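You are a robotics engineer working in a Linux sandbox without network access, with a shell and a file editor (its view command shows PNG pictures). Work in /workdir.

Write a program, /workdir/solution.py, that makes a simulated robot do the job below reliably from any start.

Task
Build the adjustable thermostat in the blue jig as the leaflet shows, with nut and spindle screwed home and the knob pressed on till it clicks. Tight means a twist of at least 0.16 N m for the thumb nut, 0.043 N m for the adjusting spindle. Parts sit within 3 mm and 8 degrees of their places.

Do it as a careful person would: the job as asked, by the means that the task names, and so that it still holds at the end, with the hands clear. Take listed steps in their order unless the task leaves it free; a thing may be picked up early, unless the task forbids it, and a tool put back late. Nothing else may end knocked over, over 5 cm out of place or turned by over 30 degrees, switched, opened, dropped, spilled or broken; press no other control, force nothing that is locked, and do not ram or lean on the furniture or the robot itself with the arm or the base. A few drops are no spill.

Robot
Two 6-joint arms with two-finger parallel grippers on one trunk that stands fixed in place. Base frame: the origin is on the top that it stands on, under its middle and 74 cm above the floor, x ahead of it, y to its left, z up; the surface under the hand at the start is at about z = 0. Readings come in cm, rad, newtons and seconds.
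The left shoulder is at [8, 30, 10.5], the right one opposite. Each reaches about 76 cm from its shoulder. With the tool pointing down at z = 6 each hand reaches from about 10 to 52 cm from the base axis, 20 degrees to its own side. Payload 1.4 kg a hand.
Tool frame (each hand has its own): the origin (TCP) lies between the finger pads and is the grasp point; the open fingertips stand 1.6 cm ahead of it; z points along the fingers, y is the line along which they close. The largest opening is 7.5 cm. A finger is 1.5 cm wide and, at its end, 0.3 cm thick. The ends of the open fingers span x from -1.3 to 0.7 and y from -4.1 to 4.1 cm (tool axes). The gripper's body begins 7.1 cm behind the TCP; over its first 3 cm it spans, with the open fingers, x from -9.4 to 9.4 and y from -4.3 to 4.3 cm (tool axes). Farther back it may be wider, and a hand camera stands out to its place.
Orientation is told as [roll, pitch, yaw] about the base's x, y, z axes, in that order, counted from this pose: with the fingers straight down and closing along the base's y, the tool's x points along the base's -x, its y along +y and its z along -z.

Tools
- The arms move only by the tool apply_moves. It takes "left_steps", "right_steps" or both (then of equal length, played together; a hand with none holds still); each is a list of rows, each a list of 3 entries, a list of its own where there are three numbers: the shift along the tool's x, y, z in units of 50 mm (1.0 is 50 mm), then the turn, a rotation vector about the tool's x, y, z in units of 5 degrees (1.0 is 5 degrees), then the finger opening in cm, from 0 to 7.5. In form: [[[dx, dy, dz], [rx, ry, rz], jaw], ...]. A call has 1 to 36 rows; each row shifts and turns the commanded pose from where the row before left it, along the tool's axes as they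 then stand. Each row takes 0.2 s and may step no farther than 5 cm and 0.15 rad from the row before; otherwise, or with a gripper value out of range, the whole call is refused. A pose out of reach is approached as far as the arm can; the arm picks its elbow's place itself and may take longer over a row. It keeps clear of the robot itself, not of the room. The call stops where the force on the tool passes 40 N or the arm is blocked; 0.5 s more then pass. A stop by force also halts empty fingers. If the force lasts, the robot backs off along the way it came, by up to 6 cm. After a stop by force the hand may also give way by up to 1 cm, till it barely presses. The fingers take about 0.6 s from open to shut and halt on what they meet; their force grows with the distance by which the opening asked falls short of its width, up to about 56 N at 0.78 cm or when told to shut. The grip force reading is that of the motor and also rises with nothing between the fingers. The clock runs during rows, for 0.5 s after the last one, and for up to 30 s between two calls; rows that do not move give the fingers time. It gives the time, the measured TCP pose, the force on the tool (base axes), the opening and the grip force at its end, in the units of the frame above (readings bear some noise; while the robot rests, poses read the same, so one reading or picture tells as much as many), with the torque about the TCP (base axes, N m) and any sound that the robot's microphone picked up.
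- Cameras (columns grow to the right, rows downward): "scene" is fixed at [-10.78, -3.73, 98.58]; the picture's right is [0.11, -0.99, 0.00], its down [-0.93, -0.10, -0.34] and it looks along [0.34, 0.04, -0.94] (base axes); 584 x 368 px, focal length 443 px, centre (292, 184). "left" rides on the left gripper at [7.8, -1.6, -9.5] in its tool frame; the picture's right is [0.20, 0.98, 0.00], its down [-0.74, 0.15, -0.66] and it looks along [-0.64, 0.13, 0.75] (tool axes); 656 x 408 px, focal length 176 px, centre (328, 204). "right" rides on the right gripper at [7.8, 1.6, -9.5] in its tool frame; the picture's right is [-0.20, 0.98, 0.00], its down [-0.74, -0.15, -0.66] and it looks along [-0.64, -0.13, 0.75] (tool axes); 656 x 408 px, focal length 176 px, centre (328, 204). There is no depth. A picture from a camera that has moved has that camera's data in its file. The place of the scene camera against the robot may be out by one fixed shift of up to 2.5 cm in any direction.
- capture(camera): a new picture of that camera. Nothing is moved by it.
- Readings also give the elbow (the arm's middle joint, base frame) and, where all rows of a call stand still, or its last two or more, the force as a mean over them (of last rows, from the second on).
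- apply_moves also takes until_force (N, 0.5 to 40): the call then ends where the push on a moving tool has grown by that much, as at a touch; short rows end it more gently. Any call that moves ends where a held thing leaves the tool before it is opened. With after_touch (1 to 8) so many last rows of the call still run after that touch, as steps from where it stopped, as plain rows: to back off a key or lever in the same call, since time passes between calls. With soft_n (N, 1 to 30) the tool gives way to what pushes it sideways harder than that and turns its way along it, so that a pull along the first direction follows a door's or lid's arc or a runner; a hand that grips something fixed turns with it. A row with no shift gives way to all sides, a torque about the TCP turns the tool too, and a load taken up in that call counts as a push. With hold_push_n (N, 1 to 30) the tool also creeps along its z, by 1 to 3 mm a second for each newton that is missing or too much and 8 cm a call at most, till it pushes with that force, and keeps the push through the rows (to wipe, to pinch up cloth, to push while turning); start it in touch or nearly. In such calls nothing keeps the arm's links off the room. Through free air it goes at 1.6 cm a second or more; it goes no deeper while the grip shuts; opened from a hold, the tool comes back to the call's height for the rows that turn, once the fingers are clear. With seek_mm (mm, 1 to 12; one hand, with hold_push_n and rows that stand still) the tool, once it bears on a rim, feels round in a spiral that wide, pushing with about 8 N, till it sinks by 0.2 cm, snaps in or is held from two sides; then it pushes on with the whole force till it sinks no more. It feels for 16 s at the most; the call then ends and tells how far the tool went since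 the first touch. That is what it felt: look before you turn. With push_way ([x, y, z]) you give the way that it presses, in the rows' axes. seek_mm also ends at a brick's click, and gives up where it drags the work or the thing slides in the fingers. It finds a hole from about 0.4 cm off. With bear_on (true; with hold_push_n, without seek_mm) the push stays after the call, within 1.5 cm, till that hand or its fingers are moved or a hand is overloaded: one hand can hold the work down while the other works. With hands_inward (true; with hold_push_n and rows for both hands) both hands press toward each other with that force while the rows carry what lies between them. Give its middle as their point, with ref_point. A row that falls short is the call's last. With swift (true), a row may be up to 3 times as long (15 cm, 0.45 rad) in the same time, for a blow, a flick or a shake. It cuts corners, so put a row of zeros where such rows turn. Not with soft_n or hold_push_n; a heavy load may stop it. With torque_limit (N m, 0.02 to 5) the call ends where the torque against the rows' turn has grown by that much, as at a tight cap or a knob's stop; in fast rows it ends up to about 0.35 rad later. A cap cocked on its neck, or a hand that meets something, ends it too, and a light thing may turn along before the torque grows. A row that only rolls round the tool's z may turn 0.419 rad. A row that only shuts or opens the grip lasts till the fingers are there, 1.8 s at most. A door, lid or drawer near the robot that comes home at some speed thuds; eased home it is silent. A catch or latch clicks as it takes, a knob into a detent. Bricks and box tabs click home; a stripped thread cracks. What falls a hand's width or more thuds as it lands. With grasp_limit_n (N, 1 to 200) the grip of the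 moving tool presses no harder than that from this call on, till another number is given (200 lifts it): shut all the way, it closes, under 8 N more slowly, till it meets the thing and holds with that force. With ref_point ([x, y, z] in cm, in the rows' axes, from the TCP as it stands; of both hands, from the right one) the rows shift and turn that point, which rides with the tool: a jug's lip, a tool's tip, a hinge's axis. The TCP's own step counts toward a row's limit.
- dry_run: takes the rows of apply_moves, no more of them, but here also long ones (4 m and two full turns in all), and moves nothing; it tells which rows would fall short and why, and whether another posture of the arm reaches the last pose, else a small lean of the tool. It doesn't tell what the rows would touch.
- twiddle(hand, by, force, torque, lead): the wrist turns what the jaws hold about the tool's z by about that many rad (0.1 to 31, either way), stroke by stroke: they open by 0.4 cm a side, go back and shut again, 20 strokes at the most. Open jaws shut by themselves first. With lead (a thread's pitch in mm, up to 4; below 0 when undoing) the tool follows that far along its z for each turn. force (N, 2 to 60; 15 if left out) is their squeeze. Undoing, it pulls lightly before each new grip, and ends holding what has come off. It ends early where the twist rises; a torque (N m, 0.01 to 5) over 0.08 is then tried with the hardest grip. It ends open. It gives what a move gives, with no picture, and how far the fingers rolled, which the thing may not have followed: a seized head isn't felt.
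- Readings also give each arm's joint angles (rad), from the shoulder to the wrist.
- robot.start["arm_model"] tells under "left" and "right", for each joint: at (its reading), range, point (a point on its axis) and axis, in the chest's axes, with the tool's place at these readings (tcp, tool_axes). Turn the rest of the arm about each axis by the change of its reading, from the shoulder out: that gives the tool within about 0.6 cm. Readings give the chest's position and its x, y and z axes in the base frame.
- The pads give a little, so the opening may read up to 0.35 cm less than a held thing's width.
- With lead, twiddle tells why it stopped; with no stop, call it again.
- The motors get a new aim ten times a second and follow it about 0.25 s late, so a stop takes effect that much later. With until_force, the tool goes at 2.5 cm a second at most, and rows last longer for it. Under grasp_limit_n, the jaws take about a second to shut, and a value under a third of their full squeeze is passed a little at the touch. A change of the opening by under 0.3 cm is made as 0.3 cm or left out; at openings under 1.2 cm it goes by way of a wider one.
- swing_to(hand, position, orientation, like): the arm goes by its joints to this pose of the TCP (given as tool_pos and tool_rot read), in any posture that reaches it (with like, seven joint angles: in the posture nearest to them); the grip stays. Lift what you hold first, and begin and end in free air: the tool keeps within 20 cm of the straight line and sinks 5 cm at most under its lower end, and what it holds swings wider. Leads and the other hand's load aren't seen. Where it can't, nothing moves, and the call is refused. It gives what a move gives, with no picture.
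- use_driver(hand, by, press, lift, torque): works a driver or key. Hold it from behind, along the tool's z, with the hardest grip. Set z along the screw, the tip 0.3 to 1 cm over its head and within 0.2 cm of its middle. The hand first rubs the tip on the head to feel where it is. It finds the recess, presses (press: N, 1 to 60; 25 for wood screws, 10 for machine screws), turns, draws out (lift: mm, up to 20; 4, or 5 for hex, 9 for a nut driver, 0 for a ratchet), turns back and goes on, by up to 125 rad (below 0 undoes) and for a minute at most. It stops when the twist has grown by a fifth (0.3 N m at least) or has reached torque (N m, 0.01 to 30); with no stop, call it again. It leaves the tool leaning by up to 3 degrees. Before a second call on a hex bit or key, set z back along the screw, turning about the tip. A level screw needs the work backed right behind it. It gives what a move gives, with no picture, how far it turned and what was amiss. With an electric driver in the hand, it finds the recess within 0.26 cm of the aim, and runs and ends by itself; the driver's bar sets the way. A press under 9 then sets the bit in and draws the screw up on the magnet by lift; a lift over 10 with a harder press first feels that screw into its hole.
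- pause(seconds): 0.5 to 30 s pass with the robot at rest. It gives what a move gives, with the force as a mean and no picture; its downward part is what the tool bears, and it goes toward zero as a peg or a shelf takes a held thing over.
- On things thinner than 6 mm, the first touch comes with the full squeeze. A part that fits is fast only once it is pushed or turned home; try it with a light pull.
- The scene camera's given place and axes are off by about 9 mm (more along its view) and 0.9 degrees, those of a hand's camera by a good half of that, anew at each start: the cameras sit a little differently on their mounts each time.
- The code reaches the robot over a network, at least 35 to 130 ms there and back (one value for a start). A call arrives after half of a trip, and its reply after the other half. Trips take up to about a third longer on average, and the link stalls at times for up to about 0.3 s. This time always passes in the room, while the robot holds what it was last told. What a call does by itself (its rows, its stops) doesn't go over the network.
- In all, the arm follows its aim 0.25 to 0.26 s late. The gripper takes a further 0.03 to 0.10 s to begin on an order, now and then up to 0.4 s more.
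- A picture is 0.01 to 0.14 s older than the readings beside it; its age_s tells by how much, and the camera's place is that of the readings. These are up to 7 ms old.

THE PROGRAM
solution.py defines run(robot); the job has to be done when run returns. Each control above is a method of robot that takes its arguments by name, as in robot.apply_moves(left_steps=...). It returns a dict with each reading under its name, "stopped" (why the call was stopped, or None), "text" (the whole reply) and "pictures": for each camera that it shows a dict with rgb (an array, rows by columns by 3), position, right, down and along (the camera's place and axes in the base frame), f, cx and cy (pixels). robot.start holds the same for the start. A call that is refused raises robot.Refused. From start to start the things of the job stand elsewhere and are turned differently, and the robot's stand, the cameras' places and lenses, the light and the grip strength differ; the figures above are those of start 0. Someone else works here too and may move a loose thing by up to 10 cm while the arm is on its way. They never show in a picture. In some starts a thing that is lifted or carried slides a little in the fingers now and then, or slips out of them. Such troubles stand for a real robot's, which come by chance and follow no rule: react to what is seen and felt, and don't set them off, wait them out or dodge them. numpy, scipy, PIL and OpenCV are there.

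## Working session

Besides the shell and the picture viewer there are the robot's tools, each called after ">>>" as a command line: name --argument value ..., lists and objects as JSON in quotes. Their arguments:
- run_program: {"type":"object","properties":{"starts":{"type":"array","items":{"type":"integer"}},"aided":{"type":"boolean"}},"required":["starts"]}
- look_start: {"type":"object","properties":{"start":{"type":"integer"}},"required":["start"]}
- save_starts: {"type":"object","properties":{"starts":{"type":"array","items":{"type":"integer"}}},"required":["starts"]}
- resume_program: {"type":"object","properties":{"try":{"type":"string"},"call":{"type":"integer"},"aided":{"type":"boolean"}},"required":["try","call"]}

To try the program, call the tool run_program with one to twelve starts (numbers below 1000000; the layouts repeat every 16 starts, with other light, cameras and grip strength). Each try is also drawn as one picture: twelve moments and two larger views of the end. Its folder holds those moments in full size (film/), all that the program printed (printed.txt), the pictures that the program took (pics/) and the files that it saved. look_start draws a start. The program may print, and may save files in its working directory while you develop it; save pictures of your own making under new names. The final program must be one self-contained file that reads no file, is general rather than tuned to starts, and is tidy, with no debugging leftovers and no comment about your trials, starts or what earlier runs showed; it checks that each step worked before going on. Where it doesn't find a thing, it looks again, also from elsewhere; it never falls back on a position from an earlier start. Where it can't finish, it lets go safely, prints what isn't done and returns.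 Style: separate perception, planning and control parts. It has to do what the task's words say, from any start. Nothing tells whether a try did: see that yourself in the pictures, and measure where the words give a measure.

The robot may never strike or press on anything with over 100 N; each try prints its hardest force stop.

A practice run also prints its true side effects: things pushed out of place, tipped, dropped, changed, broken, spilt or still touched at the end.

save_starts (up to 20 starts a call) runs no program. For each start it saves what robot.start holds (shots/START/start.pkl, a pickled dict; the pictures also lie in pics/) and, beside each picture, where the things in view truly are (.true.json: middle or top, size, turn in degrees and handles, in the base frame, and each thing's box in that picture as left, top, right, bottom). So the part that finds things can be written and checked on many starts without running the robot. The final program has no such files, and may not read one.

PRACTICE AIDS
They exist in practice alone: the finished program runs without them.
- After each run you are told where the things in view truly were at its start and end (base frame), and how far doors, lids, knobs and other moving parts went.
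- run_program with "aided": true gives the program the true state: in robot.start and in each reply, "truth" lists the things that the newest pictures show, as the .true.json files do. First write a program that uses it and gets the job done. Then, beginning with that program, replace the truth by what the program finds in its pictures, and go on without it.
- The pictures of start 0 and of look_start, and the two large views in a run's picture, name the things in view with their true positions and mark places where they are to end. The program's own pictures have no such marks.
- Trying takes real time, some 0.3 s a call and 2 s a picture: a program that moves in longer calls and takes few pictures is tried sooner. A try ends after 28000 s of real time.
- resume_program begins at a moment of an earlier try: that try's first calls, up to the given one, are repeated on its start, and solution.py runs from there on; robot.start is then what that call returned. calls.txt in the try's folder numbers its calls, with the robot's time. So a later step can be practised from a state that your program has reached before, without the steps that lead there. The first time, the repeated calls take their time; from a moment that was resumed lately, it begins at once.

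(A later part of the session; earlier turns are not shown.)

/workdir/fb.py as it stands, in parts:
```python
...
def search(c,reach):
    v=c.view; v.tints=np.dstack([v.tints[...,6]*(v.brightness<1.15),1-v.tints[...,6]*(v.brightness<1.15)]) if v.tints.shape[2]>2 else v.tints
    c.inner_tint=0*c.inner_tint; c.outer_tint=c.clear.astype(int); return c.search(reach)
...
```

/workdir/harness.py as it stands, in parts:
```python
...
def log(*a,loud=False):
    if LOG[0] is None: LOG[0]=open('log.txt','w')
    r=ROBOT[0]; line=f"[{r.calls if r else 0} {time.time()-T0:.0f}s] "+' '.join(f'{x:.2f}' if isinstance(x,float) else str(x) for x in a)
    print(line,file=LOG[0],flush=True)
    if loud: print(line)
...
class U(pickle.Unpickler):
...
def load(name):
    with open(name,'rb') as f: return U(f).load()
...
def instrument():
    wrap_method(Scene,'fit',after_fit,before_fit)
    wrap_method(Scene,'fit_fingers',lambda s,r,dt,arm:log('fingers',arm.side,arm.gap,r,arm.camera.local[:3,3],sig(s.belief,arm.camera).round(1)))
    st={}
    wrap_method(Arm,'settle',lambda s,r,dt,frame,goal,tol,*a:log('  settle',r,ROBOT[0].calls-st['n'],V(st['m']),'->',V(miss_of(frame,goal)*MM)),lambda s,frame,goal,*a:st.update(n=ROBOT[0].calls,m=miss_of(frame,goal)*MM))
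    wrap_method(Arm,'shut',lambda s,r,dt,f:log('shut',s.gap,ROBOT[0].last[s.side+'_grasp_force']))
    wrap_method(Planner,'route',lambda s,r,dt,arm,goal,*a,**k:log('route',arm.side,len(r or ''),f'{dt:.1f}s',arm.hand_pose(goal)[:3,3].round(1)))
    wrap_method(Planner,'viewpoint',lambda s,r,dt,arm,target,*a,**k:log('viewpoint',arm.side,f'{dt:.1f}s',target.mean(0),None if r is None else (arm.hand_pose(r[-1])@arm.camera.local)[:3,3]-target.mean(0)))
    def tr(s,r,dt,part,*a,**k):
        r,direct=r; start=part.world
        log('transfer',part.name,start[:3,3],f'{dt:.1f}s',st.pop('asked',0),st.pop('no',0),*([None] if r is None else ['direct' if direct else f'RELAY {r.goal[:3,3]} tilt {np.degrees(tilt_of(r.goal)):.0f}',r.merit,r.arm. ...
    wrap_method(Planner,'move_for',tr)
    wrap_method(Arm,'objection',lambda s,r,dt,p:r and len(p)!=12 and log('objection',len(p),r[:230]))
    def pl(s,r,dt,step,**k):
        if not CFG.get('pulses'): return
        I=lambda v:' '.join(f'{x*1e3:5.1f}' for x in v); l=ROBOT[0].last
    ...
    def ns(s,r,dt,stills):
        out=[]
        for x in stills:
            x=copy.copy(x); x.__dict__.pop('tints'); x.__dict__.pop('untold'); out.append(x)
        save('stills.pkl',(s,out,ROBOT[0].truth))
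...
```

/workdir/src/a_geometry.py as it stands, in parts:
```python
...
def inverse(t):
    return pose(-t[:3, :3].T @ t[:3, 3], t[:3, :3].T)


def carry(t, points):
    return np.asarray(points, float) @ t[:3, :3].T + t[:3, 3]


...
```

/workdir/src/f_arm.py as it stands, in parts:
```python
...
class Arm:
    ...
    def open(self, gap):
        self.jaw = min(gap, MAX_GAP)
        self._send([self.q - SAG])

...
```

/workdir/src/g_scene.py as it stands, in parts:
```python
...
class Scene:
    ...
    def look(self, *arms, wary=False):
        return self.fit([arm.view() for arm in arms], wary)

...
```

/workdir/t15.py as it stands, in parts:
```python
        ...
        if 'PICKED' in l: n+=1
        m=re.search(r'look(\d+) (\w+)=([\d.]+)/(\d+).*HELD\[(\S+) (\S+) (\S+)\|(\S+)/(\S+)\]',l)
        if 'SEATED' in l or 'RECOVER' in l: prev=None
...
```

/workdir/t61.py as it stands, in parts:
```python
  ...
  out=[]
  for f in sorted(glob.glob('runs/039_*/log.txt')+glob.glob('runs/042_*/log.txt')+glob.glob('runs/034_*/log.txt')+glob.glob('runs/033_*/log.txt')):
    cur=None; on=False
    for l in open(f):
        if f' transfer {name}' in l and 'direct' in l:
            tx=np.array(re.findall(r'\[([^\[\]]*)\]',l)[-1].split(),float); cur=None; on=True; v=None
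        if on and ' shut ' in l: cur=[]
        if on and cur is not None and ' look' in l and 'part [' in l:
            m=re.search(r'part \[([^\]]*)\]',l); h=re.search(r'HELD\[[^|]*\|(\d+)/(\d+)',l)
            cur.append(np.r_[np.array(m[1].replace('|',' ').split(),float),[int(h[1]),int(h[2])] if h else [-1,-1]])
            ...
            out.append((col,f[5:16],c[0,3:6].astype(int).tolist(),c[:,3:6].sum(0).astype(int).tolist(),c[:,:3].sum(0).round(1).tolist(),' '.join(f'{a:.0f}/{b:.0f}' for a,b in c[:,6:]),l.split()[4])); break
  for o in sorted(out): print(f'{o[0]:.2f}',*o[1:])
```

```bash
cd /workdir && cat src/c_fit.py
```

```text
from b_models import *
# =============================================================================
# Perception: what is known, and how well
# =============================================================================

def spread(shift, angle):
    """Covariance of a pose that is off by about so much along and about its axes."""
    return np.diag(np.r_[np.broadcast_to(shift, 3), np.broadcast_to(angle, 3)] ** 2)


class Frame:
    """A pose relative to a parent frame, and the solid that rides on it."""

    def __init__(self, local, parent=None, shape=None, name=""):
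        self.local, self.parent, self.shape, self.name = np.array(local, float), parent, shape, name
        self.slots = None

    @property
    def world(self):
        return self.local if self.parent is None else self.parent.world @ self.local

    @property
    def place(self):
        return self.world[:3, 3]

    @property
    def middle(self):
        return carry(self.world, self.shape.middle)

    def chain(self):
        return [self] + (self.parent.chain() if self.parent else [])

    def put(self, world, parent=None):
        self.parent, self.local = parent, world if parent is None else inverse(parent.world) @ world

    def nudge(self, twist):
        self.local = self.local @ pose(twist[:3], twist[3:])


class Numbers:
    """Unknown numbers that are estimated along with the frames."""

    def __init__(self, values):
        self.local, self.parent, self.slots = np.array(values, float), None, None

    def nudge(self, step):
        self.local = self.local + step


class Belief:
    """The joint Gaussian error of all frames and numbers (a Kalman filter)."""

    def __init__(self):
        self.members, self.covariance = [], np.zeros((0, 0))

    def reset(self, member, covariance, axes=None):
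        """Forgets how the member was known; from now on it is as uncertain as given."""
        if member.slots is None:
            member.slots = len(self.covariance) + np.arange(len(covariance))
            self.covariance = np.pad(self.covariance, (0, len(covariance)))
            self.members.append(member)
        self.covariance[member.slots] = self.covariance[:, member.slots] = 0
        self.widen(member, covariance, axes)
        return member

    def widen(self, member, covariance, axes=None):
        """Adds uncertainty, given in the member's own axes or in others."""
        if axes is not None:
            into = np.kron(np.eye(2), member.world[:3, :3].T @ axes)
            covariance = into @ covariance @ into.T
        self.covariance[np.ix_(member.slots, member.slots)] += covariance

    def mix(self, member, own_share, other, other_share):
        """The member's error becomes a linear blend of itself and another member's."""
        for matrix in (self.covariance, self.covariance.T):
            matrix[member.slots] = own_share * matrix[member.slots] + other_share @ matrix[other.slots]

    def of(self, member):
        return self.covariance[np.ix_(member.slots, member.slots)]

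    def snapshot(self):
        return self.covariance.copy(), [(member.local, member.parent) for member in self.members]

    def restore(self, snapshot):
        self.covariance = np.pad(snapshot[0], (0, len(self.covariance) - len(snapshot[0])))
        for member, (local, parent) in zip(self.members, snapshot[1]):
            member.local, member.parent = local, parent


# =============================================================================
# Perception: pictures
# =============================================================================

HUES = ((0.17, 0.29, 0.54), (0.20, 0.48, 0.32), (0.51, 0.39, 0.10), (0.60, 0.27, 0.13), (0.66, 0.18, 0.16),
        (0.34, 0.335, 0.325))
TINTS = ("blue", "green", "brass", "copper", "red", "light", "dark", "black", "pale")
TINT_OF = {**{name: number for number, name in enumerate(TINTS)}, "white": 5, "steel": 5, "zinc": 5}
LIGHT, DARK, BLACK, PALE = 5, 6, 7, 8


def tint_maps(rgb, even_out=False):
    """How much each pixel looks like each of the tints (0 to 255), with the table as the measure of grey.

    `even_out` discounts wide patches of glare and shade, for all tints but the pale one."""
    rgb = np.float32(rgb)
    few = rgb[::4, ::4].reshape(-1, 3)
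    plain = few[(np.ptp(few, axis=1) < 0.3 * few.max(1)) & (few.max(1) > 40) & (few.max(1) < 175)]
    table = np.median(plain, axis=0) if len(plain) > 50 else np.full(3, 85.0)
    balanced = cv2.GaussianBlur(rgb, (0, 0), 0.6) * np.float32(table.mean() / table)
    total = balanced.sum(2, keepdims=True)
    hue = (balanced + 3) / (total + 9)
    hues = np.float32(HUES)
    likeness = (2 * hue @ hues.T - (hues ** 2).sum(1)) / 0.006
    likeness = np.exp(likeness - likeness.max(2, keepdims=True))
    likeness /= likeness.sum(2, keepdims=True)
    brightness, grey = total / np.float32(table.sum()), likeness[..., 5:]
    pale = np.clip((brightness - 1.4) / 0.5, 0, 1)
    if even_out:
        levels = np.where((grey > 0.5) & (brightness > 0.45), np.minimum(brightness, 1.7), 1.0)[2::4, 2::4]
        levels = cv2.medianBlur(np.uint8(100 * levels), 25)
        brightness = brightness / cv2.resize(np.float32(levels) / 100, rgb.shape[1::-1])[..., None]
    light, black = np.clip((brightness - 1.25) / 0.5, 0, 1), np.clip((0.55 - brightness) / 0.25, 0, 1)
    maps = np.concatenate([likeness[..., :5], grey * light, grey * (1 - light - black), grey * black, pale], -1)
    return np.uint8(np.rint(255 * maps))


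def camera_pose(picture):
    """Where the robot takes the picture's camera to be."""
    axes = np.transpose([picture["right"], picture["down"], picture["along"]])
    return pose(picture["position"], Rotation.from_matrix(axes).as_matrix())


class View:
    """A picture and the frame of its camera (x right, y down, z along the view)."""
    solids = ()      # the robot as it stood then, if it has moved on

    def __init__(self, picture, camera):
        self.camera, self.focal = camera, picture["f"]
        self.centre = np.array([picture["cx"], picture["cy"]]) - 0.5
        self.rgb = picture["rgb"]
        self.size = np.array(self.rgb.shape[1::-1])

    def tints(self):
        return tint_maps(self.rgb)

    def ridges(self):
        """How much each pixel looks like an edge (0 to 1), for normals in eight directions."""
        smooth = cv2.GaussianBlur(np.float32(self.rgb), (0, 0), 0.7)
        x, y = (cv2.Sobel(smooth, -1, *order, scale=0.25) for order in ((1, 0), (0, 1)))
        slopes = np.stack([np.linalg.norm(x * np.cos(a) + y * np.sin(a), axis=2) for a in np.arange(8) * np.pi / 8], -1)
        steepest = cv2.dilate(slopes.max(2), np.ones((3, 3), np.uint8))[..., None]
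        return np.minimum(slopes / 12, 1) * (slopes / (steepest + 1e-3)) ** 2

    def freeze(self, robot_solids):
        """Makes the view stay valid after the robot has moved on."""
        self.camera = Frame(self.camera.world)
        self.solids = [Frame(inverse(self.camera.world) @ solid.world, self.camera, solid.shape) for solid in robot_solids]
        return self

    def project(self, points):
        local = carry(inverse(self.camera.world), points)
        return self.centre + self.focal * local[..., :2] / np.maximum(local[..., 2:], 1e-3), local[..., 2]

    def rays(self, pixels):
        flat = (np.asarray(pixels, float) - self.centre) / self.focal
        return unit(np.concatenate([flat, np.ones_like(flat[..., :1])], -1)) @ self.camera.world[:3, :3].T

    def holds(self, pixels, border=3):
        return ((pixels > border) & (pixels < self.size - 1 - border)).all(-1)

    def colours(self, pixels):
        """Interpolated colours along rows of pixels."""
        if not pixels.size:
            return np.zeros(pixels.shape[:2] + (3,), np.float32)
        return cv2.remap(np.float32(self.rgb), np.float32(pixels), None, cv2.INTER_LINEAR, borderMode=cv2.BORDER_REPLICATE)


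def first_hits(bodies, eye, rays):
    """Distance to the first body along each unit ray, the body's number and the piece's."""
    nearest, body_hit, piece_hit = np.full(len(rays), np.inf), np.full(len(rays), -1), np.full(len(rays), -1)
    for number, body in enumerate(bodies):
        towards = body.middle - eye
        beyond = towards @ towards - (body.shape.radius + 0.1) ** 2
        near = np.flatnonzero(rays @ towards > (np.sqrt(beyond) if beyond > 0 else -np.inf))
        if len(near):
            back = inverse(body.world)
            distance, piece = body.shape.cast(carry(back, eye), rays[near] @ back[:3, :3].T)
            closer = distance < nearest[near]
            hit = near[closer]
            nearest[hit], body_hit[hit], piece_hit[hit] = distance[closer], number, piece[closer]
    return nearest, body_hit, piece_hit


def paints_along(bodies, eye, rays):
    _, body, piece = first_hits(bodies, eye, rays)
    paints = [bodies[b].shape.pieces[p].paint if b >= 0 else "table" for b, p in zip(body, piece)]
    return np.array(paints, dtype="U8")


# =============================================================================
# Perception: fitting solid models to pictures
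# =============================================================================

EDGE_TRUST = 0.15     # neighbouring edge samples share their errors, so each counts for less
FINE_REACH = 1.3      # pixels within which the last step of a fit looks for an edge
TINT_REACH = 3.5      # farther off than this, edges are told apart by their tints


class Contour:
    """The visible edge samples of some bodies in one view."""

    def __init__(self, view, bodies, others=(), spacing=1.5):
        self.view, self.bodies = view, bodies
        eye = view.camera.place
        parts = [body.shape.contour(carry(inverse(body.world), eye)) for body in bodies]
        self.rows, self.outline = (np.concatenate([part[k] for part in parts]) for k in (0, 1))
        self.body = np.repeat(np.arange(len(bodies)), [len(part[0]) for part in parts])
        self.update()
        share = np.minimum(self.stretch * np.array([body.shape.step for body in bodies])[self.body] / spacing, 1)
        self._keep(view.holds(self.pixels) & (self.depth > 1.5) & (np.diff(np.floor(np.cumsum(share)), prepend=0) > 0))
        everything = [*bodies, *(body for body in others if body not in bodies), *view.solids]
        beside = view.rays(self.pixels + 0.3 * self.normals * self.outline[:, None])
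        self._keep(first_hits(everything, eye, beside)[0] > np.linalg.norm(self.points - eye, axis=1) - 0.1)
        self._rate(everything)

    def _keep(self, chosen):
        self.rows, self.body, self.outline = self.rows[chosen], self.body[chosen], self.outline[chosen]
        self.update()

    def update(self):
        """Projects the samples with the present poses."""
        poses = np.array([body.world for body in self.bodies])[self.body]
        turned = np.einsum("nij,nkj->nki", poses[:, :3, :3], self.rows.reshape(-1, 3, 3))
        self.points = turned[:, 0] + poses[:, :3, 3]
        self.pixels, self.depth = self.view.project(self.points)
        along = (self.view.project(self.points + 0.01 * turned[:, 1])[0] - self.pixels) * 100
        self.stretch = np.linalg.norm(along, axis=1)
        self.normals = unit(along[:, ::-1] * [1, -1])
        outward = self.view.project(self.points + 0.01 * turned[:, 2])[0] - self.pixels
        self.normals *= np.where((outward * self.normals).sum(1) < 0, -1, 1)[:, None]

    def _rate(self, everything):
        """Notes for each sample how near the next edge lies and which paints it parts."""
        view, eye = self.view, self.view.camera.place
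        self.crowd = np.full(len(self.pixels), 9.0)
        if len(self.pixels):
            pairs = cKDTree(self.pixels).query_pairs(3.0, output_type="ndarray")
            for i, j in (pairs.T, pairs.T[::-1]):
                offset = self.pixels[j] - self.pixels[i]
                across = np.abs((offset * self.normals[i]).sum(1))
                near = (across > 0.5) & ((offset ** 2).sum(1) - across ** 2 < 1.2)
                np.minimum.at(self.crowd, i[near], across[near])
        inner, outer = (paints_along(everything, eye, view.rays(self.pixels + side * self.normals))
                        for side in (-0.7, 0.7))
        self.clear = inner != outer
        self.inner, self.outer = (np.array([TINT_OF.get(paint, DARK) for paint in side], int) for side in (inner, outer))
        self.on_finger = np.array([body.shape in FINGERS for body in self.bodies])[self.body]
        self.usable = np.where(self.on_finger, self.clear, inner != "hand")

    def pixel_rates(self, frames):
        """Pixels that each sample moves along its normal for each unit of each frame's twist."""
        view = self.view
        flat = (self.pixels - view.centre) / view.focal
        pull = np.c_[self.normals, -(self.normals * flat).sum(1)] * (view.focal / self.depth)[:, None]
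        pull = pull @ view.camera.world[:3, :3].T
        rates, chains = np.zeros((len(pull), 6 * len(frames))), [body.chain() for body in self.bodies]
        for k, frame in enumerate(frames):
            sign = (np.array([frame in chain for chain in chains], float) - (frame in view.camera.chain()))[self.body]
            moved, t = np.flatnonzero(sign), frame.world
            both = np.c_[pull[moved] @ t[:3, :3], np.cross(self.points[moved] - t[:3, 3], pull[moved]) @ t[:3, :3]]
            rates[moved, 6 * k:6 * k + 6] = sign[moved, None] * both
        return rates

    def _line(self, chosen, steps):
        return self.pixels[chosen, None] + steps[None, :, None] * self.normals[chosen, None]

    def _sharp_edges(self, chosen, reach):
        """Offset along the normal to the likeliest change of colour, and its contrast."""
        steps = np.arange(-np.ceil(reach.max() * 2) - 3, np.ceil(reach.max() * 2) + 4) / 2
        line, sideways = self._line(chosen, steps), self.normals[chosen, None, ::-1] * [1, -1]
        profile = sum(self.view.colours(line + k * sideways) for k in (-0.7, 0, 0.7)) / 3
        slope = np.linalg.norm(profile[:, 4:] + profile[:, 3:-1] - profile[:, 1:-3] - profile[:, :-4], axis=2) / 2
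        steps = steps[2:-2]
        peaks = (slope[:, 1:-1] >= slope[:, :-2]) & (slope[:, 1:-1] > slope[:, 2:])
        merit = peaks * np.sqrt(slope[:, 1:-1]) * np.exp(-0.5 * (steps[1:-1] / (0.7 * reach[:, None])) ** 2)
        best, each = merit.argmax(1) + 1, np.arange(len(slope))
        before, top, after = slope[each, best - 1], slope[each, best], slope[each, best + 1]
        between = np.clip(0.5 * (before - after) / np.minimum(before - 2 * top + after, -1e-6), -1, 1)
        return steps[best] + 0.5 * between, top * (merit.max(1) > 0)

    def _tint_edges(self, chosen, reach):
        """Offset along the normal to the likeliest change from the inner tint to the outer one."""
        steps = np.arange(-int(reach.max()) - 3, int(reach.max()) + 4)
        x, y = np.clip(np.rint(self._line(chosen, steps)).astype(int), 0, self.view.size - 1).transpose(2, 0, 1)
        tints = self.view.tints

        def share_of(tint):
            tint = tint[chosen, None]
            shaded = (tint == DARK) & (self.inner[chosen, None] != BLACK)
            return tints[y, x, tint] / 255 + shaded * tints[y, x, BLACK] / 255
        falls, rises = (p[:, :-5] + p[:, 1:-4] - p[:, 4:-1] - p[:, 5:] for p in (share_of(self.inner), -share_of(self.outer)))
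        change, steps = np.minimum(falls, rises + 0.5) / 2, steps[:-5] + 2.5
        best = (change * np.exp(-0.5 * (steps / (0.8 * reach[:, None])) ** 2)).argmax(1)
        top = np.maximum(change[np.arange(len(best)), best], 0)
        share = (np.abs(steps - steps[best, None]) < 3.5) * np.maximum(change - 0.5 * top[:, None], 0) + 1e-9
        return (share * steps).sum(1) / share.sum(1), 40 * top * (top > 0.3)

    def measure(self, reach):
        """Looks for each sample's edge within so many pixels."""
        self.reach = reach = np.broadcast_to(reach, len(self.pixels))
        self.offsets, self.contrast = np.zeros((2, len(self.pixels)))
        near = (reach <= TINT_REACH) | self.on_finger
        for chosen, finder in ((near, self._sharp_edges), (~near & (self.inner != self.outer), self._tint_edges)):
            chosen = np.flatnonzero(chosen & self.usable)
            if len(chosen):
                self.offsets[chosen], self.contrast[chosen] = finder(chosen, reach[chosen])

    def weights(self, misses):
        variance = np.where(self.clear, 0.25, 0.6) ** 2 + 18 / np.maximum(self.contrast, 0.1) ** 2
        variance += np.where(self.crowd < 2.6, np.where(self.clear, 0.35, 1.5), 0) ** 2 + (0.2 * (self.reach - 1.2)) ** 2
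        return EDGE_TRUST * (self.contrast > 0) / variance / (1 + (misses / (0.45 * self.reach)) ** 2) ** 2

    def _samples(self, bodies, faint):
        """Which samples belong to the bodies; `faint` takes in those between faces of the same paint."""
        return np.array([body in bodies for body in self.bodies])[self.body] & self.usable & (self.clear | faint)

    def support(self, body, poses):
        """How many of the body's samples would lie on edges, were it at each of these poses."""
        own = np.flatnonzero(self._samples([body], True))
        stride = len(own) // 120 + 1
        own, view = own[::stride], self.view
        x, y = np.clip(np.rint(view.project(carry_all(poses, self.rows[own, :3]))[0]).astype(int), 0, view.size - 1).T
        ways = np.rint(np.arctan2(self.normals[own, 1], self.normals[own, 0]) * 8 / np.pi).astype(int) % 8
        return stride * view.ridges[y.T, x.T, ways].sum(1)

    def _tally(self, chosen):
        return np.array([(chosen & (np.abs(self.offsets) < 0.8) & (self.contrast > 9)).sum(), chosen.sum()])

    def tally(self, bodies, faint=False):
        """How many of the bodies' samples lie on an edge, and how many there are."""
        return self._tally(self._samples(bodies, faint))

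    def tally_mark(self, body):
        """The same for the rim of the body's mark, if the view is close enough to show it."""
        x, radius = MARKS[body.name]
        on_rim = np.abs(np.hypot(self.rows[:, 0] - x, self.rows[:, 1]) - radius) < 0.01
        return self._tally(self._samples([body], True) & on_rim & (self.depth < self.view.focal / 10))


class Fit:
    """Moves the uncertain frames till the models' edges lie on those in the pictures.

    `sightings` are pairs (view, bodies); `others` only hide things.  With `only`, all
    other frames count as exact and the belief is left as it was."""

    def __init__(self, belief, sightings, others=(), only=None, widest=40.0):
        chains = [frame for view, bodies in sightings for body in (view.camera, *bodies) for frame in body.chain()]
        self.frames = frames = only or [frame for frame in dict.fromkeys(chains) if frame.slots is not None]
        slots = np.concatenate([frame.slots for frame in frames])
        prior, starts = belief.covariance[np.ix_(slots, slots)], [frame.local for frame in frames]
        moved, cap, drift, fine_rounds = np.zeros(len(slots)), None, np.inf, 0
        while fine_rounds < 2:
            if drift > 1.0:
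                self.contours, drift = [Contour(view, bodies, others) for view, bodies in sightings], 0.0
            rates = [contour.pixel_rates(frames) for contour in self.contours]
            reaches = [FINE_REACH + 2.5 * np.sqrt(np.maximum(((r @ prior) * r).sum(1), 0)) for r in rates]
            cap = min(widest, max(r.max(initial=0) for r in reaches)) if cap is None else 0.68 * cap
            cap = max(cap, FINE_REACH)
            fine_rounds += cap == FINE_REACH
            for contour, reach in zip(self.contours, reaches):
                contour.measure(np.minimum(reach, cap))
            step = np.zeros(len(slots))
            for _ in range(3):
                normal, right = np.zeros_like(prior), np.zeros(len(slots))
                for contour, r in zip(self.contours, rates):
                    weighted = r.T * contour.weights(contour.offsets - r @ step)
                    normal, right = normal + weighted @ r, right + weighted @ contour.offsets
                gain = np.linalg.inv(np.eye(len(slots)) + normal @ prior)
                pull = gain @ (right + normal @ moved)
                step = prior @ pull - moved
            moved += step
            for k, (frame, start) in enumerate(zip(frames, starts)):
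                frame.local = start
                frame.nudge(moved[6 * k:6 * k + 6])
            for contour in self.contours:
                contour.update()
            drift += max(np.abs(r @ step).max(initial=0) for r in rates)
        for contour in self.contours:
            contour.measure(1.5)
        self.moved = dict(zip(frames, moved.reshape(-1, 6)))
        if not only:
            links = belief.covariance[:, slots]
            for member in belief.members:
                if member not in frames:
                    member.nudge(links[member.slots] @ pull)
            shrunk = belief.covariance - links @ gain @ normal @ links.T
            belief.covariance = (shrunk + shrunk.T) / 2

    def seen(self, *bodies, faint=False):
        """How many edge samples of the bodies the pictures should show."""
        return sum(contour.tally(bodies, faint)[1] for contour in self.contours)

    def match(self, *bodies, faint=False):
        """The share of those that they do show."""
        return sum(contour.tally(bodies, faint)[0] for contour in self.contours) / max(self.seen(*bodies, faint=faint), 1)

    def evidence(self, body):
        """What speaks for the body's pose, less what speaks against it."""
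        return (2.25 * self.match(body, faint=True) - 1.25) * self.seen(body, faint=True)

    def rivals(self, body, pivot, doubt):
        """Distinct poses at which the body's edges find much support, within a doubt about a pivot."""
        random, held = np.random.default_rng(0), inverse(pivot) @ body.world

        def poses_of(twists):
            poses = np.tile(np.eye(4), (len(twists), 1, 1))
            poses[:, :3, 3], poses[:, :3, :3] = twists[:, :3], Rotation.from_rotvec(twists[:, 3:]).as_matrix()
            return pivot @ poses @ held
        twists = random.normal(size=(4000, 1, 6)) * doubt * random.choice([0.15, 0.5, 1.0], (4000, 1, 1))
        for keep, size in ((150, 1.0), (60, 0.6), (60, 0.0)):
            poses = poses_of(twists.reshape(-1, 6))
            support = sum(contour.support(body, poses) for contour in self.contours).reshape(twists.shape[:2])
            best = np.argsort(-support.max(1))[:keep]
            steps = random.normal(size=(keep, 12, 6)) * np.minimum(doubt, np.repeat([0.05, 0.02], 3)) * size
            twists = twists[best, support.argmax(1)[best], None] + steps * (np.arange(12) > 0)[:, None]
        poses, found = poses_of(twists[:, 0]), []
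        points = carry_all(poses, body.shape.edges[::10, :3])
        for k in range(len(poses)):
            if all(np.linalg.norm(points[k] - points[j], axis=1).max() > 0.12 for j in found):
                found.append(k)
        return poses[found[:4]]
```

```bash
cd /workdir && cat > t62.py <<'E'
import re,glob,numpy as np,collections,sys
from harness import *
for name in ('tube','pin','spacer','washer','nut'):
  print(name)
  out=[]
  for f in sorted(glob.glob('runs/039_*/log.txt')+glob.glob('runs/042_*/log.txt')):
    cur=None; on=False
    for l in open(f):
        if f' transfer {name}' in l and 'direct' in l:
            tx=np.array(re.findall(r'\[([^\[\]]*)\]',l)[-1].split(),float); cur=None; on=True; v=None; ns=[]; side='left' if ' left ' in l else 'right'
        if on and ' shut ' in l: cur=[]
        if on and cur is not None and ' look' in l and 'part [' in l:
            m=re.search(r'part \[([^\]]*)\]',l); h=re.search(r'HELD\[[^|]*\|(\d+)/(\d+)',l); ns.append(int(re.search(r'look(\d+)',l)[1]))
            cur.append(np.r_[np.array(m[1].replace('|',' ').split(),float),[int(h[1]),int(h[2])] if h else [-1,-1]])
        if on and cur and ' viewpoint ' in l and 'None' not in l: v=np.array(re.findall(r'\[([^\[\]]*)\]',l)[-1].split(),float)
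        if on and cur and 'LOWER' in l:
            c=np.array(cur); col=abs(v[:2]@tx[:2])/np.linalg.norm(v[:2])/np.linalg.norm(tx[:2])
            p=[p for n in ns for p in glob.glob(f[:-7]+f'dbg/{n:04d}load.pkl')]
            if not p: break
            s,views,part=load(p[0]); R=part.local[:3,:3]
            k=np.flatnonzero(c[:,6]>=0)[-1]
            out.append((col,f[5:16],side,(R@c[:,3:6].sum(0)).astype(int).tolist(),(R@c[:,:3].sum(0)).round(1).tolist(),f'{c[k,6]:.0f}/{c[k,7]:.0f}',l.split()[4])); break
  for o in sorted(out): print(f'{o[0]:.2f}',*o[1:])
E
./py t62.py
```

```text
tube
0.21 042_start64 left [11, -5, 14] [-2.0, 0.1, 0.4] 2/2 True
0.42 039_start50 left [0, -8, -9] [0.2, 0.0, -0.4] 3/3 True
0.51 039_start49 left [-10, -11, 7] [0.2, 0.1, -0.8] 3/2 True
0.74 039_start54 right [11, -6, 13] [0.3, -0.1, -0.7] 3/3 True
0.77 039_start56 right [-7, -20, -14] [-0.5, 0.0, 0.1] 2/3 True
0.85 039_start55 left [-1, -10, -5] [0.0, -0.1, -0.1] 2/2 True
0.86 039_start53 left [-7, -9, -3] [-0.3, -0.0, -0.2] 3/2 True
0.91 039_start59 right [-12, 10, 1] [-0.1, 0.0, 0.1] 3/3 True
0.98 042_start62 left [-12, -41, 15] [0.6, -0.2, -0.9] 5/2 False
0.99 039_start57 right [-25, 23, -18] [0.6, 0.1, -0.9] 2/3 True
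0.99 039_start58 right [-3, -9, -5] [-0.3, 0.1, 0.5] 3/2 True
1.00 039_start51 left [2, -17, 3] [0.1, 0.0, -0.2] 2/2 True
1.00 042_start71 left [-6, -39, 11] [0.3, 0.0, -1.1] 4/2 False
1.00 042_start69 left [13, -45, 4] [0.3, -0.1, -0.1] 4/3 False
1.00 039_start52 right [0, -25, 11] [-0.1, -0.0, -0.3] 3/3 True
1.00 039_start60 left [16, 10, 14] [-0.1, 0.1, -0.2] 1/2 True
pin
0.09 039_start55 right [26, 4, 0] [0.1, 0.0, -0.5] 1/2 True
0.26 042_start64 left [2, 19, 0] [-0.1, -0.0, -0.8] 2/2 True
0.29 042_start62 right [31, 19, 0] [-0.2, 0.1, -0.1] 1/2 True
0.37 042_start69 right [-11, -36, 0] [-0.1, 0.1, -0.3] 3/1 True
0.45 042_start71 right [4, -42, 0] [0.2, 0.0, -0.4] 3/1 True
0.54 039_start54 right [4, -39, 0] [0.2, -0.0, -0.6] 4/1 True
0.59 039_start53 right [1, -54, 0] [0.3, 0.1, -0.3] 4/1 True
0.62 039_start59 right [11, -12, 0] [0.1, 0.2, -0.8] 3/2 True
0.65 039_start50 left [-15, -49, 0] [0.1, 0.0, -0.4] 1/2 True
0.78 039_start58 right [2, -10, 0] [-0.1, 0.1, -0.5] 3/2 True
0.81 039_start49 right [11, -19, 0] [0.1, -0.1, -0.3] 3/2 True
0.85 039_start52 right [-1, -34, 0] [-0.0, 0.1, -0.8] 3/1 True
0.89 039_start60 right [-15, -48, 0] [0.5, -0.2, -0.9] 3/2 True
0.99 039_start57 left [6, 29, 0] [0.3, 0.3, 0.9] 3/2 True
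1.00 039_start56 right [17, 26, 0] [0.4, 0.2, -0.1] 1/2 True
1.00 039_start51 left [0, -5, 0] [-0.1, 0.4, 0.7] 3/2 True
spacer
0.09 039_start52 left [3, -1, 0] [-0.0, 0.1, 0.1] 2/1 True
0.10 039_start60 right [-4, -1, 0] [-0.2, -0.1, 0.2] 1/2 True
0.12 039_start50 right [10, -2, 0] [-0.1, -0.3, 0.1] 2/2 True
0.17 039_start59 right [3, 6, 0] [-0.1, -0.0, -0.3] 2/2 True
0.29 039_start54 right [-11, 19, 0] [-0.2, -0.0, 0.1] 2/3 True
0.33 039_start57 left [4, 1, 0] [0.0, 0.0, 0.0] 2/2 True
0.73 039_start51 right [-5, -9, 0] [0.0, 0.0, 0.1] 3/3 True
0.74 039_start55 right [-2, 0, 0] [-0.0, -0.0, 0.0] 2/2 True
0.93 039_start49 right [0, 7, 0] [0.1, 0.0, -0.0] 2/2 True
0.95 039_start58 right [1, 22, 0] [-0.1, 0.0, 0.2] 2/2 True
0.98 039_start53 right [-10, 4, 0] [0.1, 0.0, -0.0] 2/2 True
1.00 039_start56 left [1, 8, 0] [-0.3, -0.0, 0.3] 1/2 True
washer
0.09 039_start60 left [1, 9, 0] [0.1, 0.1, 0.0] 3/3 True
0.18 039_start49 right [-13, -3, 0] [-0.8, -0.1, 0.1] 1/2 True
0.27 039_start57 left [6, -8, 0] [1.7, 0.1, 0.2] 2/1 True
0.31 039_start56 left [3, 7, 0] [1.5, 0.1, 0.1] 3/3 True
0.35 039_start58 right [6, 12, 0] [-0.4, -0.1, -0.1] 2/2 True
0.40 039_start50 left [-19, -4, 0] [-0.6, -0.0, -0.1] 3/3 True
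0.52 039_start52 left [4, 6, 0] [-0.3, -0.0, -0.0] 3/3 True
0.62 039_start51 left [3, -12, 0] [-0.4, -0.0, 0.5] 2/2 True
0.80 039_start59 right [7, 0, 0] [0.7, 0.0, 0.0] 1/2 True
0.94 039_start53 right [10, 4, 0] [1.0, -0.1, -0.1] 1/2 True
0.96 039_start54 right [0, 4, 0] [0.7, -0.3, -0.5] 3/3 True
0.97 039_start55 right [-1, 0, 11] [-1.7, -0.3, -0.2] 3/2 True
nut
0.00 039_start52 left [6, 9, 0] [0.4, 0.1, 0.1] 1/3 True
0.06 039_start54 left [-16, -8, 0] [0.2, 0.1, -0.6] 2/2 True
0.14 039_start49 left [9, -14, 0] [-0.8, 0.1, -0.2] 1/2 True
0.29 039_start57 left [8, -2, 0] [-0.0, -0.1, 0.1] 0/3 True
0.34 039_start51 right [9, 32, 0] [0.2, -0.1, -0.2] 2/2 True
0.37 039_start59 right [-4, 17, 0] [-0.8, 0.1, 0.2] 1/2 True
0.38 039_start58 left [6, 11, 0] [0.4, -0.0, -0.8] 2/2 True
0.41 039_start53 left [2, 10, 0] [-0.0, 0.0, 0.2] 3/3 True
0.45 039_start56 left [11, -11, 0] [-0.2, 0.1, 0.0] 1/2 True
0.60 039_start60 left [9, 17, 0] [-0.1, 0.1, 0.4] 3/4 True
0.80 039_start55 right [-2, 2, 0] [0.3, -0.2, -0.4] 2/2 True
0.98 039_start50 right [-8, 7, 0] [0.1, 0.0, 0.2] 0/1 True
```

```bash
cd /workdir && for r in runs/039_* runs/042_*; do echo "== ${r#runs/}: $(grep "DONE bimetal" $r/log.txt | awk '{print $8}') $(grep 'transfer pin' $r/log.txt | tail -1 | sed 's/.*direct//' | awk '{print $2}') $(grep 'transfer pin' $r/log.txt | tail -1 | sed 's/.*\] \[//') $(grep "MOVED bimetal\|LOWER\|DONE\|PICKED" $r/log.txt | awk '/MOVED/{n=split($0,a,"->"); split(a[2],b," "); y=(b[1]=="[")?b[5]:b[4]; printf "[%s: %s] ", last, y; next} {last=$3" "$4}')"; done
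```

```text
== 039_start49: -89/0 right -0.5  -0.87 -0.  ] 
== 039_start50: -90/0 left -0.5  -0.87 -0.01] [PICKED pin: -88.] 
== 039_start51: -90/0 left -0.52 -0.86 -0.  ] [PICKED tube: -88.] [LOWER nut: -90.] [PICKED spindle: -89.] [LOWER spindle: -89.] 
== 039_start52: -90/0 right -0.26 -0.96 -0.09] [PICKED pin: -88.] [LOWER nut: -91.] 
== 039_start53: -90/0 right -0.5  -0.87 -0.  ] [PICKED pin: -88.] 
== 039_start54: -89/0 right -0.49 -0.87 -0.01] [PICKED pin: -87.] [PICKED nut: -86.] [LOWER nut: -87.] 
== 039_start55: -89/0 right  0.02 -1.   -0.  ] [PICKED pin: -87.] [PICKED spindle: -85.] 
== 039_start56: -89/0 right -0.25 -0.97 -0.01] [PICKED pin: -87.] [LOWER nut: -89.] 
== 039_start57: -91/0 left -0.52 -0.85  0.  ] [PICKED pin: -89.] 
== 039_start58: -90/0 right -0.27 -0.96 -0.01] [LOWER nut: -161.] [LOWER nut: -164.] [LOWER nut: 8.] [LOWER nut: 8.] [LOWER nut: -1.] [LOWER nut: 0.] [LOWER nut: -1.] [LOWER nut: -25.] 
== 039_start59: -90/0 right -0.51 -0.86 -0.01] [PICKED pin: -89.] [LOWER pin: -90.] 
== 039_start60: -92/0 right -0.27 -0.96 -0.  ] [PICKED pin: -90.] [LOWER pin: -92.] 
== 042_start62: -89/0 right -0.28 -0.96  0.  ] [PICKED pin: -89.] [PICKED pin: -89.] [LOWER pin: -89.] 
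== 042_start64: -91/0 left -0.26 -0.96  0.  ] 
== 042_start69: -89/0 right -0.5  -0.87 -0.  ] 
== 042_start71: -87/0 right -0.48 -0.88 -0.01] [PICKED pin: -84.] 
```

```bash
cd /workdir && for r in 042_start71 039_start53; do awk '/PICKED pin/{p=1} /DONE pin/{if(p){print; exit}} p' runs/$r/log.txt | grep -v "route\|objection" | sed 's/ sig .*//' | cut -c1-190 | tail -22; echo; done; awk '/PICKED bimetal/{p=1} /DONE bimetal/{if(p){print; exit}} p' runs/042_start71/log.txt | grep -v "route\|objection" | sed 's/ sig .*//' | cut -c1-190 | tail -12
```

```text
[1024 571s]   look60 pin=0.95/22 jig=0.94/694 HELD[-10 -5 0|1/2 y0] l[-0.0 -0.0 -0.0|-0 1 -0] r[0.0 0.0 0.0|0 -0 0] part [-0.0 0.0 -0.0|-6 -1 -0]
[1025 572s]   settle True 1 [0.2 0.7 -4.6|23 -6 -38] -> [0.0 0.1 -0.3|9 -6 -52]
[1027 574s]   look61 pin=0.95/21 jig=0.94/688 HELD[-9 -6 -1|0/1 y0] l[-0.0 -0.0 -0.0|-0 1 -0] r[0.2 0.0 0.0|2 1 -1] part [0.0 -0.0 0.0|-7 -5 -0]
[1030 578s]   settle True 3 [0.2 -0.1 -9.3|16 -2 -53] -> [0.1 -0.4 0.1|-2 -12 -35]
[1032 579s]   look62 pin=0.90/20 jig=0.94/686 HELD[-10 -6 -0|1/1 y0] l[0.0 -0.2 -0.1|0 1 1] r[-0.7 0.6 -0.1|-0 -1 -2] part [-0.0 -0.0 0.0|-6 -3 -0]
[1036 585s]   settle True 4 [-0.9 -0.1 -8.0|5 -8 -37] -> [0.2 -0.0 0.4|-14 -18 -60]
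[1038 586s]   look63 pin=0.95/19 jig=0.96/657 HELD[-9 -5 -1|3/1 y0] l[0.0 -0.1 -0.1|-0 0 -0] r[-0.2 -0.0 0.3|1 -1 1] part [0.0 -0.0 0.0|-6 -4 -0]
[1040 589s]   settle True 2 [0.1 0.1 -3.8|-8 -14 -59] -> [0.2 -0.1 -0.3|-12 -17 -54]
[1042 591s]   look64 pin=0.58/12 jig=0.93/634 HELD[-9 -5 -0|3/1 y0] l[0.0 -0.1 -0.1|-0 1 -1] r[-0.2 0.1 -0.1|0 -1 -1] part [-0.0 0.0 -0.0|-5 -3 -0]
[1045 596s]   settle True 3 [-0.4 -1.5 -2.7|-3 -13 -57] -> [-0.0 0.2 0.1|-4 -11 -85]
[1047 597s]   look65 pin=1.00/7 jig=0.96/619  l[-0.0 -0.1 -0.1|-0 1 -1] r[0.2 0.1 -0.1|2 1 1] part [-0.1 0.1 -0.1|-4 -4 0]
[1047 597s] MOVED bimetal [ 22.5   1.2   2.8 -87.    0. ] -> [ 22.6   1.3   2.8 -84.    0. ]
[1047 597s] LOWER pin True -0.00
[1050 600s]   settle True 2 [0.1 -0.0 -3.5|-0 -0 -0] -> [-0.4 -0.1 -1.1|1 3 -2]
[1052 601s]   settle True 2 [-0.3 -0.1 -5.6|1 3 -2] -> [-0.2 -0.1 -0.7|-1 17 -10]
[1055 603s]   look66 pin=0.90/41 jig=0.88/740 l[-0.4 0.0 0.0|-1 -0 -0] r[-1.1 0.4 -0.1|3 -0 -2] part [0.1 0.7 -0.2|-21 3 -0]
[1060 608s] viewpoint left 0.7s [23.92 -0.45  3.17] [8.43 1.83 3.63]
[1064 617s]   look67 pin=0.71/52 jig=0.75/202 l[-2.9 -1.4 -0.1|4 -4 4] part [0.1 0.0 0.4|5 16 -0]
[1066 618s] viewpoint left 0.6s [23.92 -0.45  3.17] [2.29 5.08 6.28]
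[1068 620s]   look68 pin=0.49/45 jig=0.98/216 l[-1.1 -1.0 -0.3|-3 -0 -1] part [-0.0 0.0 -0.0|3 6 -0]
[1068 621s] EXAMINE pin 0.69/137x4 1.11 [0.3 -0.1 0.0|41 95 -2618] tilt 4.4 T[22.8, -1.0, 3.2] 115/0 z[2.6, 3.9]
[1068 621s] DONE pin T[22.8, -1.0, 3.2] 115/0 z[2.6, 3.9] T[22.5, 1.0, 4.0] -90/0 z[1.9, 6.1]

[951 569s]   look57 pin=0.81/21 jig=0.96/619 HELD[8 0 -0|1/1 y0] l[0.0 0.0 -0.0|0 -0 -0] r[-0.0 -0.0 0.0|-0 -0 0] part [-0.0 -0.1 0.1|11 4 -0]
[953 571s]   settle True 2 [0.2 -0.0 -6.1|-21 -6 -36] -> [0.0 0.4 -0.7|-8 -3 -36]
[955 573s]   look58 pin=0.94/18 jig=0.96/619 HELD[8 0 0|2/1 y0] l[0.0 0.0 0.0|-0 -0 -0] r[-0.4 -0.0 0.0|-1 -1 1] part [-0.0 0.1 -0.0|8 3 -0]
[958 577s]   settle True 3 [0.2 -0.1 -9.7|-17 -8 -36] -> [0.3 0.2 -0.9|4 -4 -42]
[960 579s]   look59 pin=0.88/16 jig=0.96/614 HELD[8 0 0|3/1 y0] l[0.0 -0.0 0.0|-0 -0 -0] r[-0.1 -0.4 -0.0|-1 -0 2] part [-0.0 -0.0 -0.0|4 3 -0]
[968 588s]   settle True 8 [-0.0 0.1 -9.1|-0 -8 -40] -> [0.0 0.1 0.6|19 -7 -46]
[970 590s]   look60 pin=0.94/16 jig=0.96/614 HELD[8 0 0|4/1 y0] l[0.0 -0.0 -0.0|-0 -0 0] r[-0.0 -0.2 0.2|1 2 0] part [-0.0 -0.0 0.0|4 2 -0]
[973 594s]   settle True 3 [-0.2 0.1 -3.7|16 -7 -46] -> [-0.1 -0.2 -0.2|21 -6 -44]
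[975 596s]   look61 pin=1.00/7 jig=0.93/615 HELD[8 -0 -0|4/1 y0] l[0.1 -0.0 0.0|0 -0 -0] r[-0.2 0.1 -0.1|-0 -1 1] part [-0.0 -0.0 -0.0|4 1 -0]
[977 599s]   settle True 2 [0.1 0.0 -2.2|14 -6 -43] -> [0.1 0.3 0.1|15 -9 -49]
[979 601s]   look62 pin=1.00/5 jig=0.96/612 HELD[8 -0 -0|4/1 y0] l[0.0 0.0 -0.0|0 -0 -0] r[-0.2 -0.2 -0.0|2 -1 1] part [-0.0 -0.0 -0.0|2 -1 0]
[979 601s] MOVED bimetal [ 27.4   1.2   2.8 -90.    0. ] -> [ 27.5   1.3   2.8 -88.    1. ]
[979 601s] LOWER pin True -0.01
[982 604s]   settle True 2 [0.3 0.1 -3.5|-0 -0 -0] -> [0.5 0.0 -1.8|-1 4 -2]
[984 605s]   settle True 2 [0.8 0.1 -6.3|-1 4 -2] -> [-0.2 -0.1 -0.3|-3 18 4]
[987 608s]   look63 pin=0.83/35 jig=0.95/636 l[-0.1 -0.1 0.1|1 0 0] r[-0.5 -1.2 0.1|-0 0 3] part [-0.1 -0.2 -0.1|5 -4 0]
[992 612s] viewpoint left 0.5s [26.75 -0.99  3.15] [ 6.91 -0.65  8.  ]
[995 616s]   look64 pin=0.87/39 jig=0.97/279 l[-1.5 -0.9 -0.1|3 -2 3] part [-0.1 0.0 -0.1|-6 3 -0]
[997 617s] viewpoint left 0.8s [26.75 -0.99  3.15] [3.3  5.3  7.73]
[1000 620s]   look65 pin=0.82/38 jig=0.72/233 l[-0.3 -1.1 -2.7|3 3 -0] part [-0.1 -0.0 -0.1|-7 5 -0]
[1000 621s] EXAMINE pin 0.84/112x4 1.35 [0.1 -0.4 -0.4|10 -9 787] tilt 0.7 T[27.5, -1.0, 3.2] -111/0 z[2.6, 3.9]
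[1000 621s] DONE pin T[27.5, -1.0, 3.2] -111/0 z[2.6, 3.9] T[27.5, 1.0, 4.0] -90/0 z[1.9, 6.1]

[888 485s]   settle False 4 [0.5 -0.1 -8.2|36 -23 9] -> [0.8 0.0 -0.6|29 -20 -6]
[890 487s]   look48 bimet=0.56/347 jig=0.96/536 HELD[-9 -5 -1|2/2 y1] l[-0.2 -0.1 -0.1|2 0 1] r[-0.1 0.0 -0.0|-0 0 0] part [0.1 -0.0 0.1|1 -1 -8]
[894 492s]   settle False 4 [0.5 -0.4 -8.2|38 -19 8] -> [0.8 -0.3 0.0|36 -21 -5]
[896 494s]   look49 bimet=0.60/303 jig=0.94/539 HELD[-9 -5 -1|2/2 y2] l[-0.3 -0.3 -0.0|0 -1 2] r[-0.1 0.0 -0.0|0 0 1] part [0.1 -0.1 0.1|4 -4 -3]
[900 499s]   settle False 4 [0.2 -0.0 -7.5|34 -18 3] -> [0.6 0.0 0.9|39 -35 -9]
[902 500s]   look50 bimet=0.59/261 jig=0.92/537 HELD[-9 -5 -0|2/2 y2] l[-0.4 -0.3 0.1|1 1 -1] r[0.1 -0.1 -0.1|0 0 0] part [-0.1 0.1 0.1|4 -8 -0]
[902 500s] LOWER bimetal True -0.09
[904 502s]   settle True 1 [0.2 -0.1 -3.5|-0 -0 -0] -> [0.5 -0.2 1.5|8 16 -1]
[905 503s]   settle True 1 [0.8 -0.3 -3.0|8 16 -1] -> [-0.5 0.1 -1.0|6 14 -1]
[908 505s]   look51 bimet=0.74/340 jig=0.95/624 l[-0.7 0.3 0.8|2 -4 0] r[-0.1 -0.0 0.0|-0 -0 -1] part [-0.1 0.3 -0.0|-7 3 43]
[908 505s] EXAMINE bimetal 0.76/335x2 1.22 [-0.1 0.3 -0.0|-4 6 44] tilt 0.4 T[22.5, 1.2, 2.8] -87/0 z[2.4, 3.1]
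[908 505s] DONE bimetal T[22.5, 1.2, 2.8] -87/0 z[2.4, 3.1] T[22.5, 1.0, 4.0] -90/0 z[1.9, 6.1]
```

```bash
cd /workdir && cat > t63.py <<'E'
from harness import *
job,calls,truth=load('runs/039_start54/ck_0.pkl')
b=job.scene.fixtures['board']
for p in job.scene.parts: print(p.name,carry(inverse(b.world),p.place))
E
./py t63.py; grep -h "transfer washer" runs/039_*/log.txt | cut -c1-200; grep -h "RECOVER" runs/03[349]_*/log.txt | sed 's/^\[[^]]*\] //; s/ T\[.*//; s/ unseen//' | sort | uniq -c | sort -rn
```

```text
bracket [-10.27  10.68   0.  ]
bridge [-43.15   7.96   1.41]
bimetal [-41.64  -6.13   1.49]
copper [-39.85  -2.31   1.45]
brass [-40.56   2.76   1.47]
spindle [-28.51 -11.38   0.91]
spacer [-0.49 -1.12  1.61]
spacer [-0.01 -6.02  2.41]
spacer [3.86 2.9  1.61]
ring [ 4.41 -1.22  2.41]
nut [-18.27  13.14   0.01]
knob [-13.09   1.89   0.  ]
washer [-0.53  2.38  1.6 ]
tube [ -2.71 -14.64   0.01]
pin [ -7.86 -11.71  -0.01]
[2479 1414s] transfer washer [ 35.87 -16.9    1.61] 3.3s 14 0 direct 0.98 right contact [ 0.12  0.03 -0.06] toolz [ 0.  0. -1.] toolx [-0.97 -0.26 -0.  ] [ 0.97 -0.25  0.  ]
[2465 1443s] transfer washer [ 24.92 -10.89   1.61] 6.0s 23 0 direct 0.89 left contact [ 0.08  0.08 -0.06] toolz [ 0.01 -0.   -1.  ] toolx [-0.71 -0.71 -0.  ] [-0.71  0.71  0.01]
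[3294 1652s] transfer washer [25.16 -9.71  2.43] 14.2s 84 0 direct 1.32 left contact [-0.12 -0.03 -0.06] toolz [ 0.01  0.   -1.  ] toolx [0.97 0.26 0.01] [-0.7   0.71  0.01]
[3780 1818s] transfer washer [25.27 -4.54  2.42] 12.4s 72 0 direct 1.42 left contact [-0.08 -0.08 -0.06] toolz [ 0. -0. -1.] toolx [ 0.71  0.71 -0.  ] [-0.7   0.71  0.  ]
[2495 1398s] transfer washer [ 33.17 -18.64   1.61] 2.8s 13 0 direct 1.00 right contact [ 0.1   0.06 -0.06] toolz [ 0. -0. -1.] toolx [-0.87 -0.5  -0.  ] [-0.71  0.71  0.  ]
[2557 1475s] transfer washer [ 33.15 -18.42   1.63] 5.3s 18 0 direct 1.06 right contact [ 0.1   0.06 -0.06] toolz [-0. -0. -1.] toolx [-0.87 -0.5   0.  ] [ 0.97 -0.26  0.  ]
[2885 1786s] transfer washer [ 48.31 -23.63   0.01] 1.7s 6 0 direct 0.87 right contact [ 0.06 -0.1  -0.06] toolz [-0. -0. -1.] toolx [-0.5   0.87 -0.  ] [-1. -0.  0.]
[3084 2087s] transfer washer [ 31.6  -16.59   1.62] 2.6s 12 0 direct 0.97 right contact [ 0.1   0.06 -0.06] toolz [ 0. -0. -1.] toolx [-0.87 -0.5  -0.  ] [-0.71  0.7   0.01]
[2960 1508s] transfer washer [ 24.11 -10.48   1.62] 5.8s 25 0 direct 0.77 left contact [ 0.08  0.08 -0.06] toolz [ 0.  0. -1.] toolx [-0.71 -0.71 -0.  ] [-0.71  0.71  0.  ]
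[2731 1689s] transfer washer [26.91 -3.18  1.62] 5.7s 24 0 direct 1.12 left contact [ 0.12  0.03 -0.06] toolz [-0. -0. -1.] toolx [-0.97 -0.26  0.  ] [-0.86  0.52  0.01]
[2746 1606s] transfer washer [ 30.76 -15.73   1.63] 6.6s 34 0 direct 0.76 right contact [ 0.04 -0.04 -0.07] toolz [-0.06  0.06 -1.  ] toolx [-0.7   0.7   0.09] [-0.7   0.71  0.09]
[2844 1684s] transfer washer [ 30.87 -15.85   1.61] 3.1s 13 0 direct 0.79 right contact [ 0.03 -0.05 -0.07] toolz [-0.04  0.08 -1.  ] toolx [-0.5   0.86  0.09] [-0.7   0.71  0.09]
[2953 1770s] transfer washer [ 30.89 -15.89   1.61] 3.3s 15 0 direct 0.69 right contact [-0.05  0.03 -0.05] toolz [-0.15  0.09 -0.98] toolx [-0.85  0.49  0.17] [ 0.95 -0.26  0.17]
[2573 1479s] transfer washer [ 28.56 -22.1    1.61] 3.5s 12 0 direct 1.00 right contact [ 0.1   0.06 -0.06] toolz [ 0. -0. -1.] toolx [-0.87 -0.5   0.  ] [-0.96  0.28  0.01]
[2640 1547s] transfer washer [25.37 -9.88  2.42] 14.9s 76 0 direct 1.35 left contact [ 0.08  0.08 -0.06] toolz [-0. -0. -1.] toolx [-0.71 -0.71  0.  ] [-0.7   0.71  0.  ]
     11 RECOVER the nut does not come tight
     11 RECOVER no grip takes the tube to its seat
      9 RECOVER there is no clear way for the left arm
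      4 RECOVER the right arm was stopped: stopped in row 2 (right hand): the held thing left the tool; the commanded pose is now the measured one
      2 RECOVER the spacer is not where it was
      2 RECOVER the right arm was stopped: stopped in row 13 (right hand): the held thing left the tool; the commanded pose is now the measured one
      2 RECOVER the left arm was stopped: stopped in row 2 (left hand): the held thing left the tool; the commanded pose is now the measured one
      2 RECOVER the knob is not where it was
      2 RECOVER the bracket is not where it was
      1 RECOVER the tube sits askew
      1 RECOVER the spindle is not where it was
      1 RECOVER the right arm was stopped: stopped in row 15 (right hand): the held thing left the tool; the commanded pose is now the measured one
      1 RECOVER the pin is not where it was
      1 RECOVER the nut is not where it was
      1 RECOVER the left arm was stopped: stopped in row 6 (left hand): the held thing left the tool; the commanded pose is now the measured one
      1 RECOVER the left arm was stopped: stopped in row 5 (left hand): the held thing left the tool; the commanded pose is now the measured one
      1 RECOVER the left arm was stopped: stopped in row 1 (left hand): the held thing left the tool; the commanded pose is now the measured one
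      1 RECOVER the brass does not go onto the tube
      1 RECOVER no grip takes the pin to its seat
```

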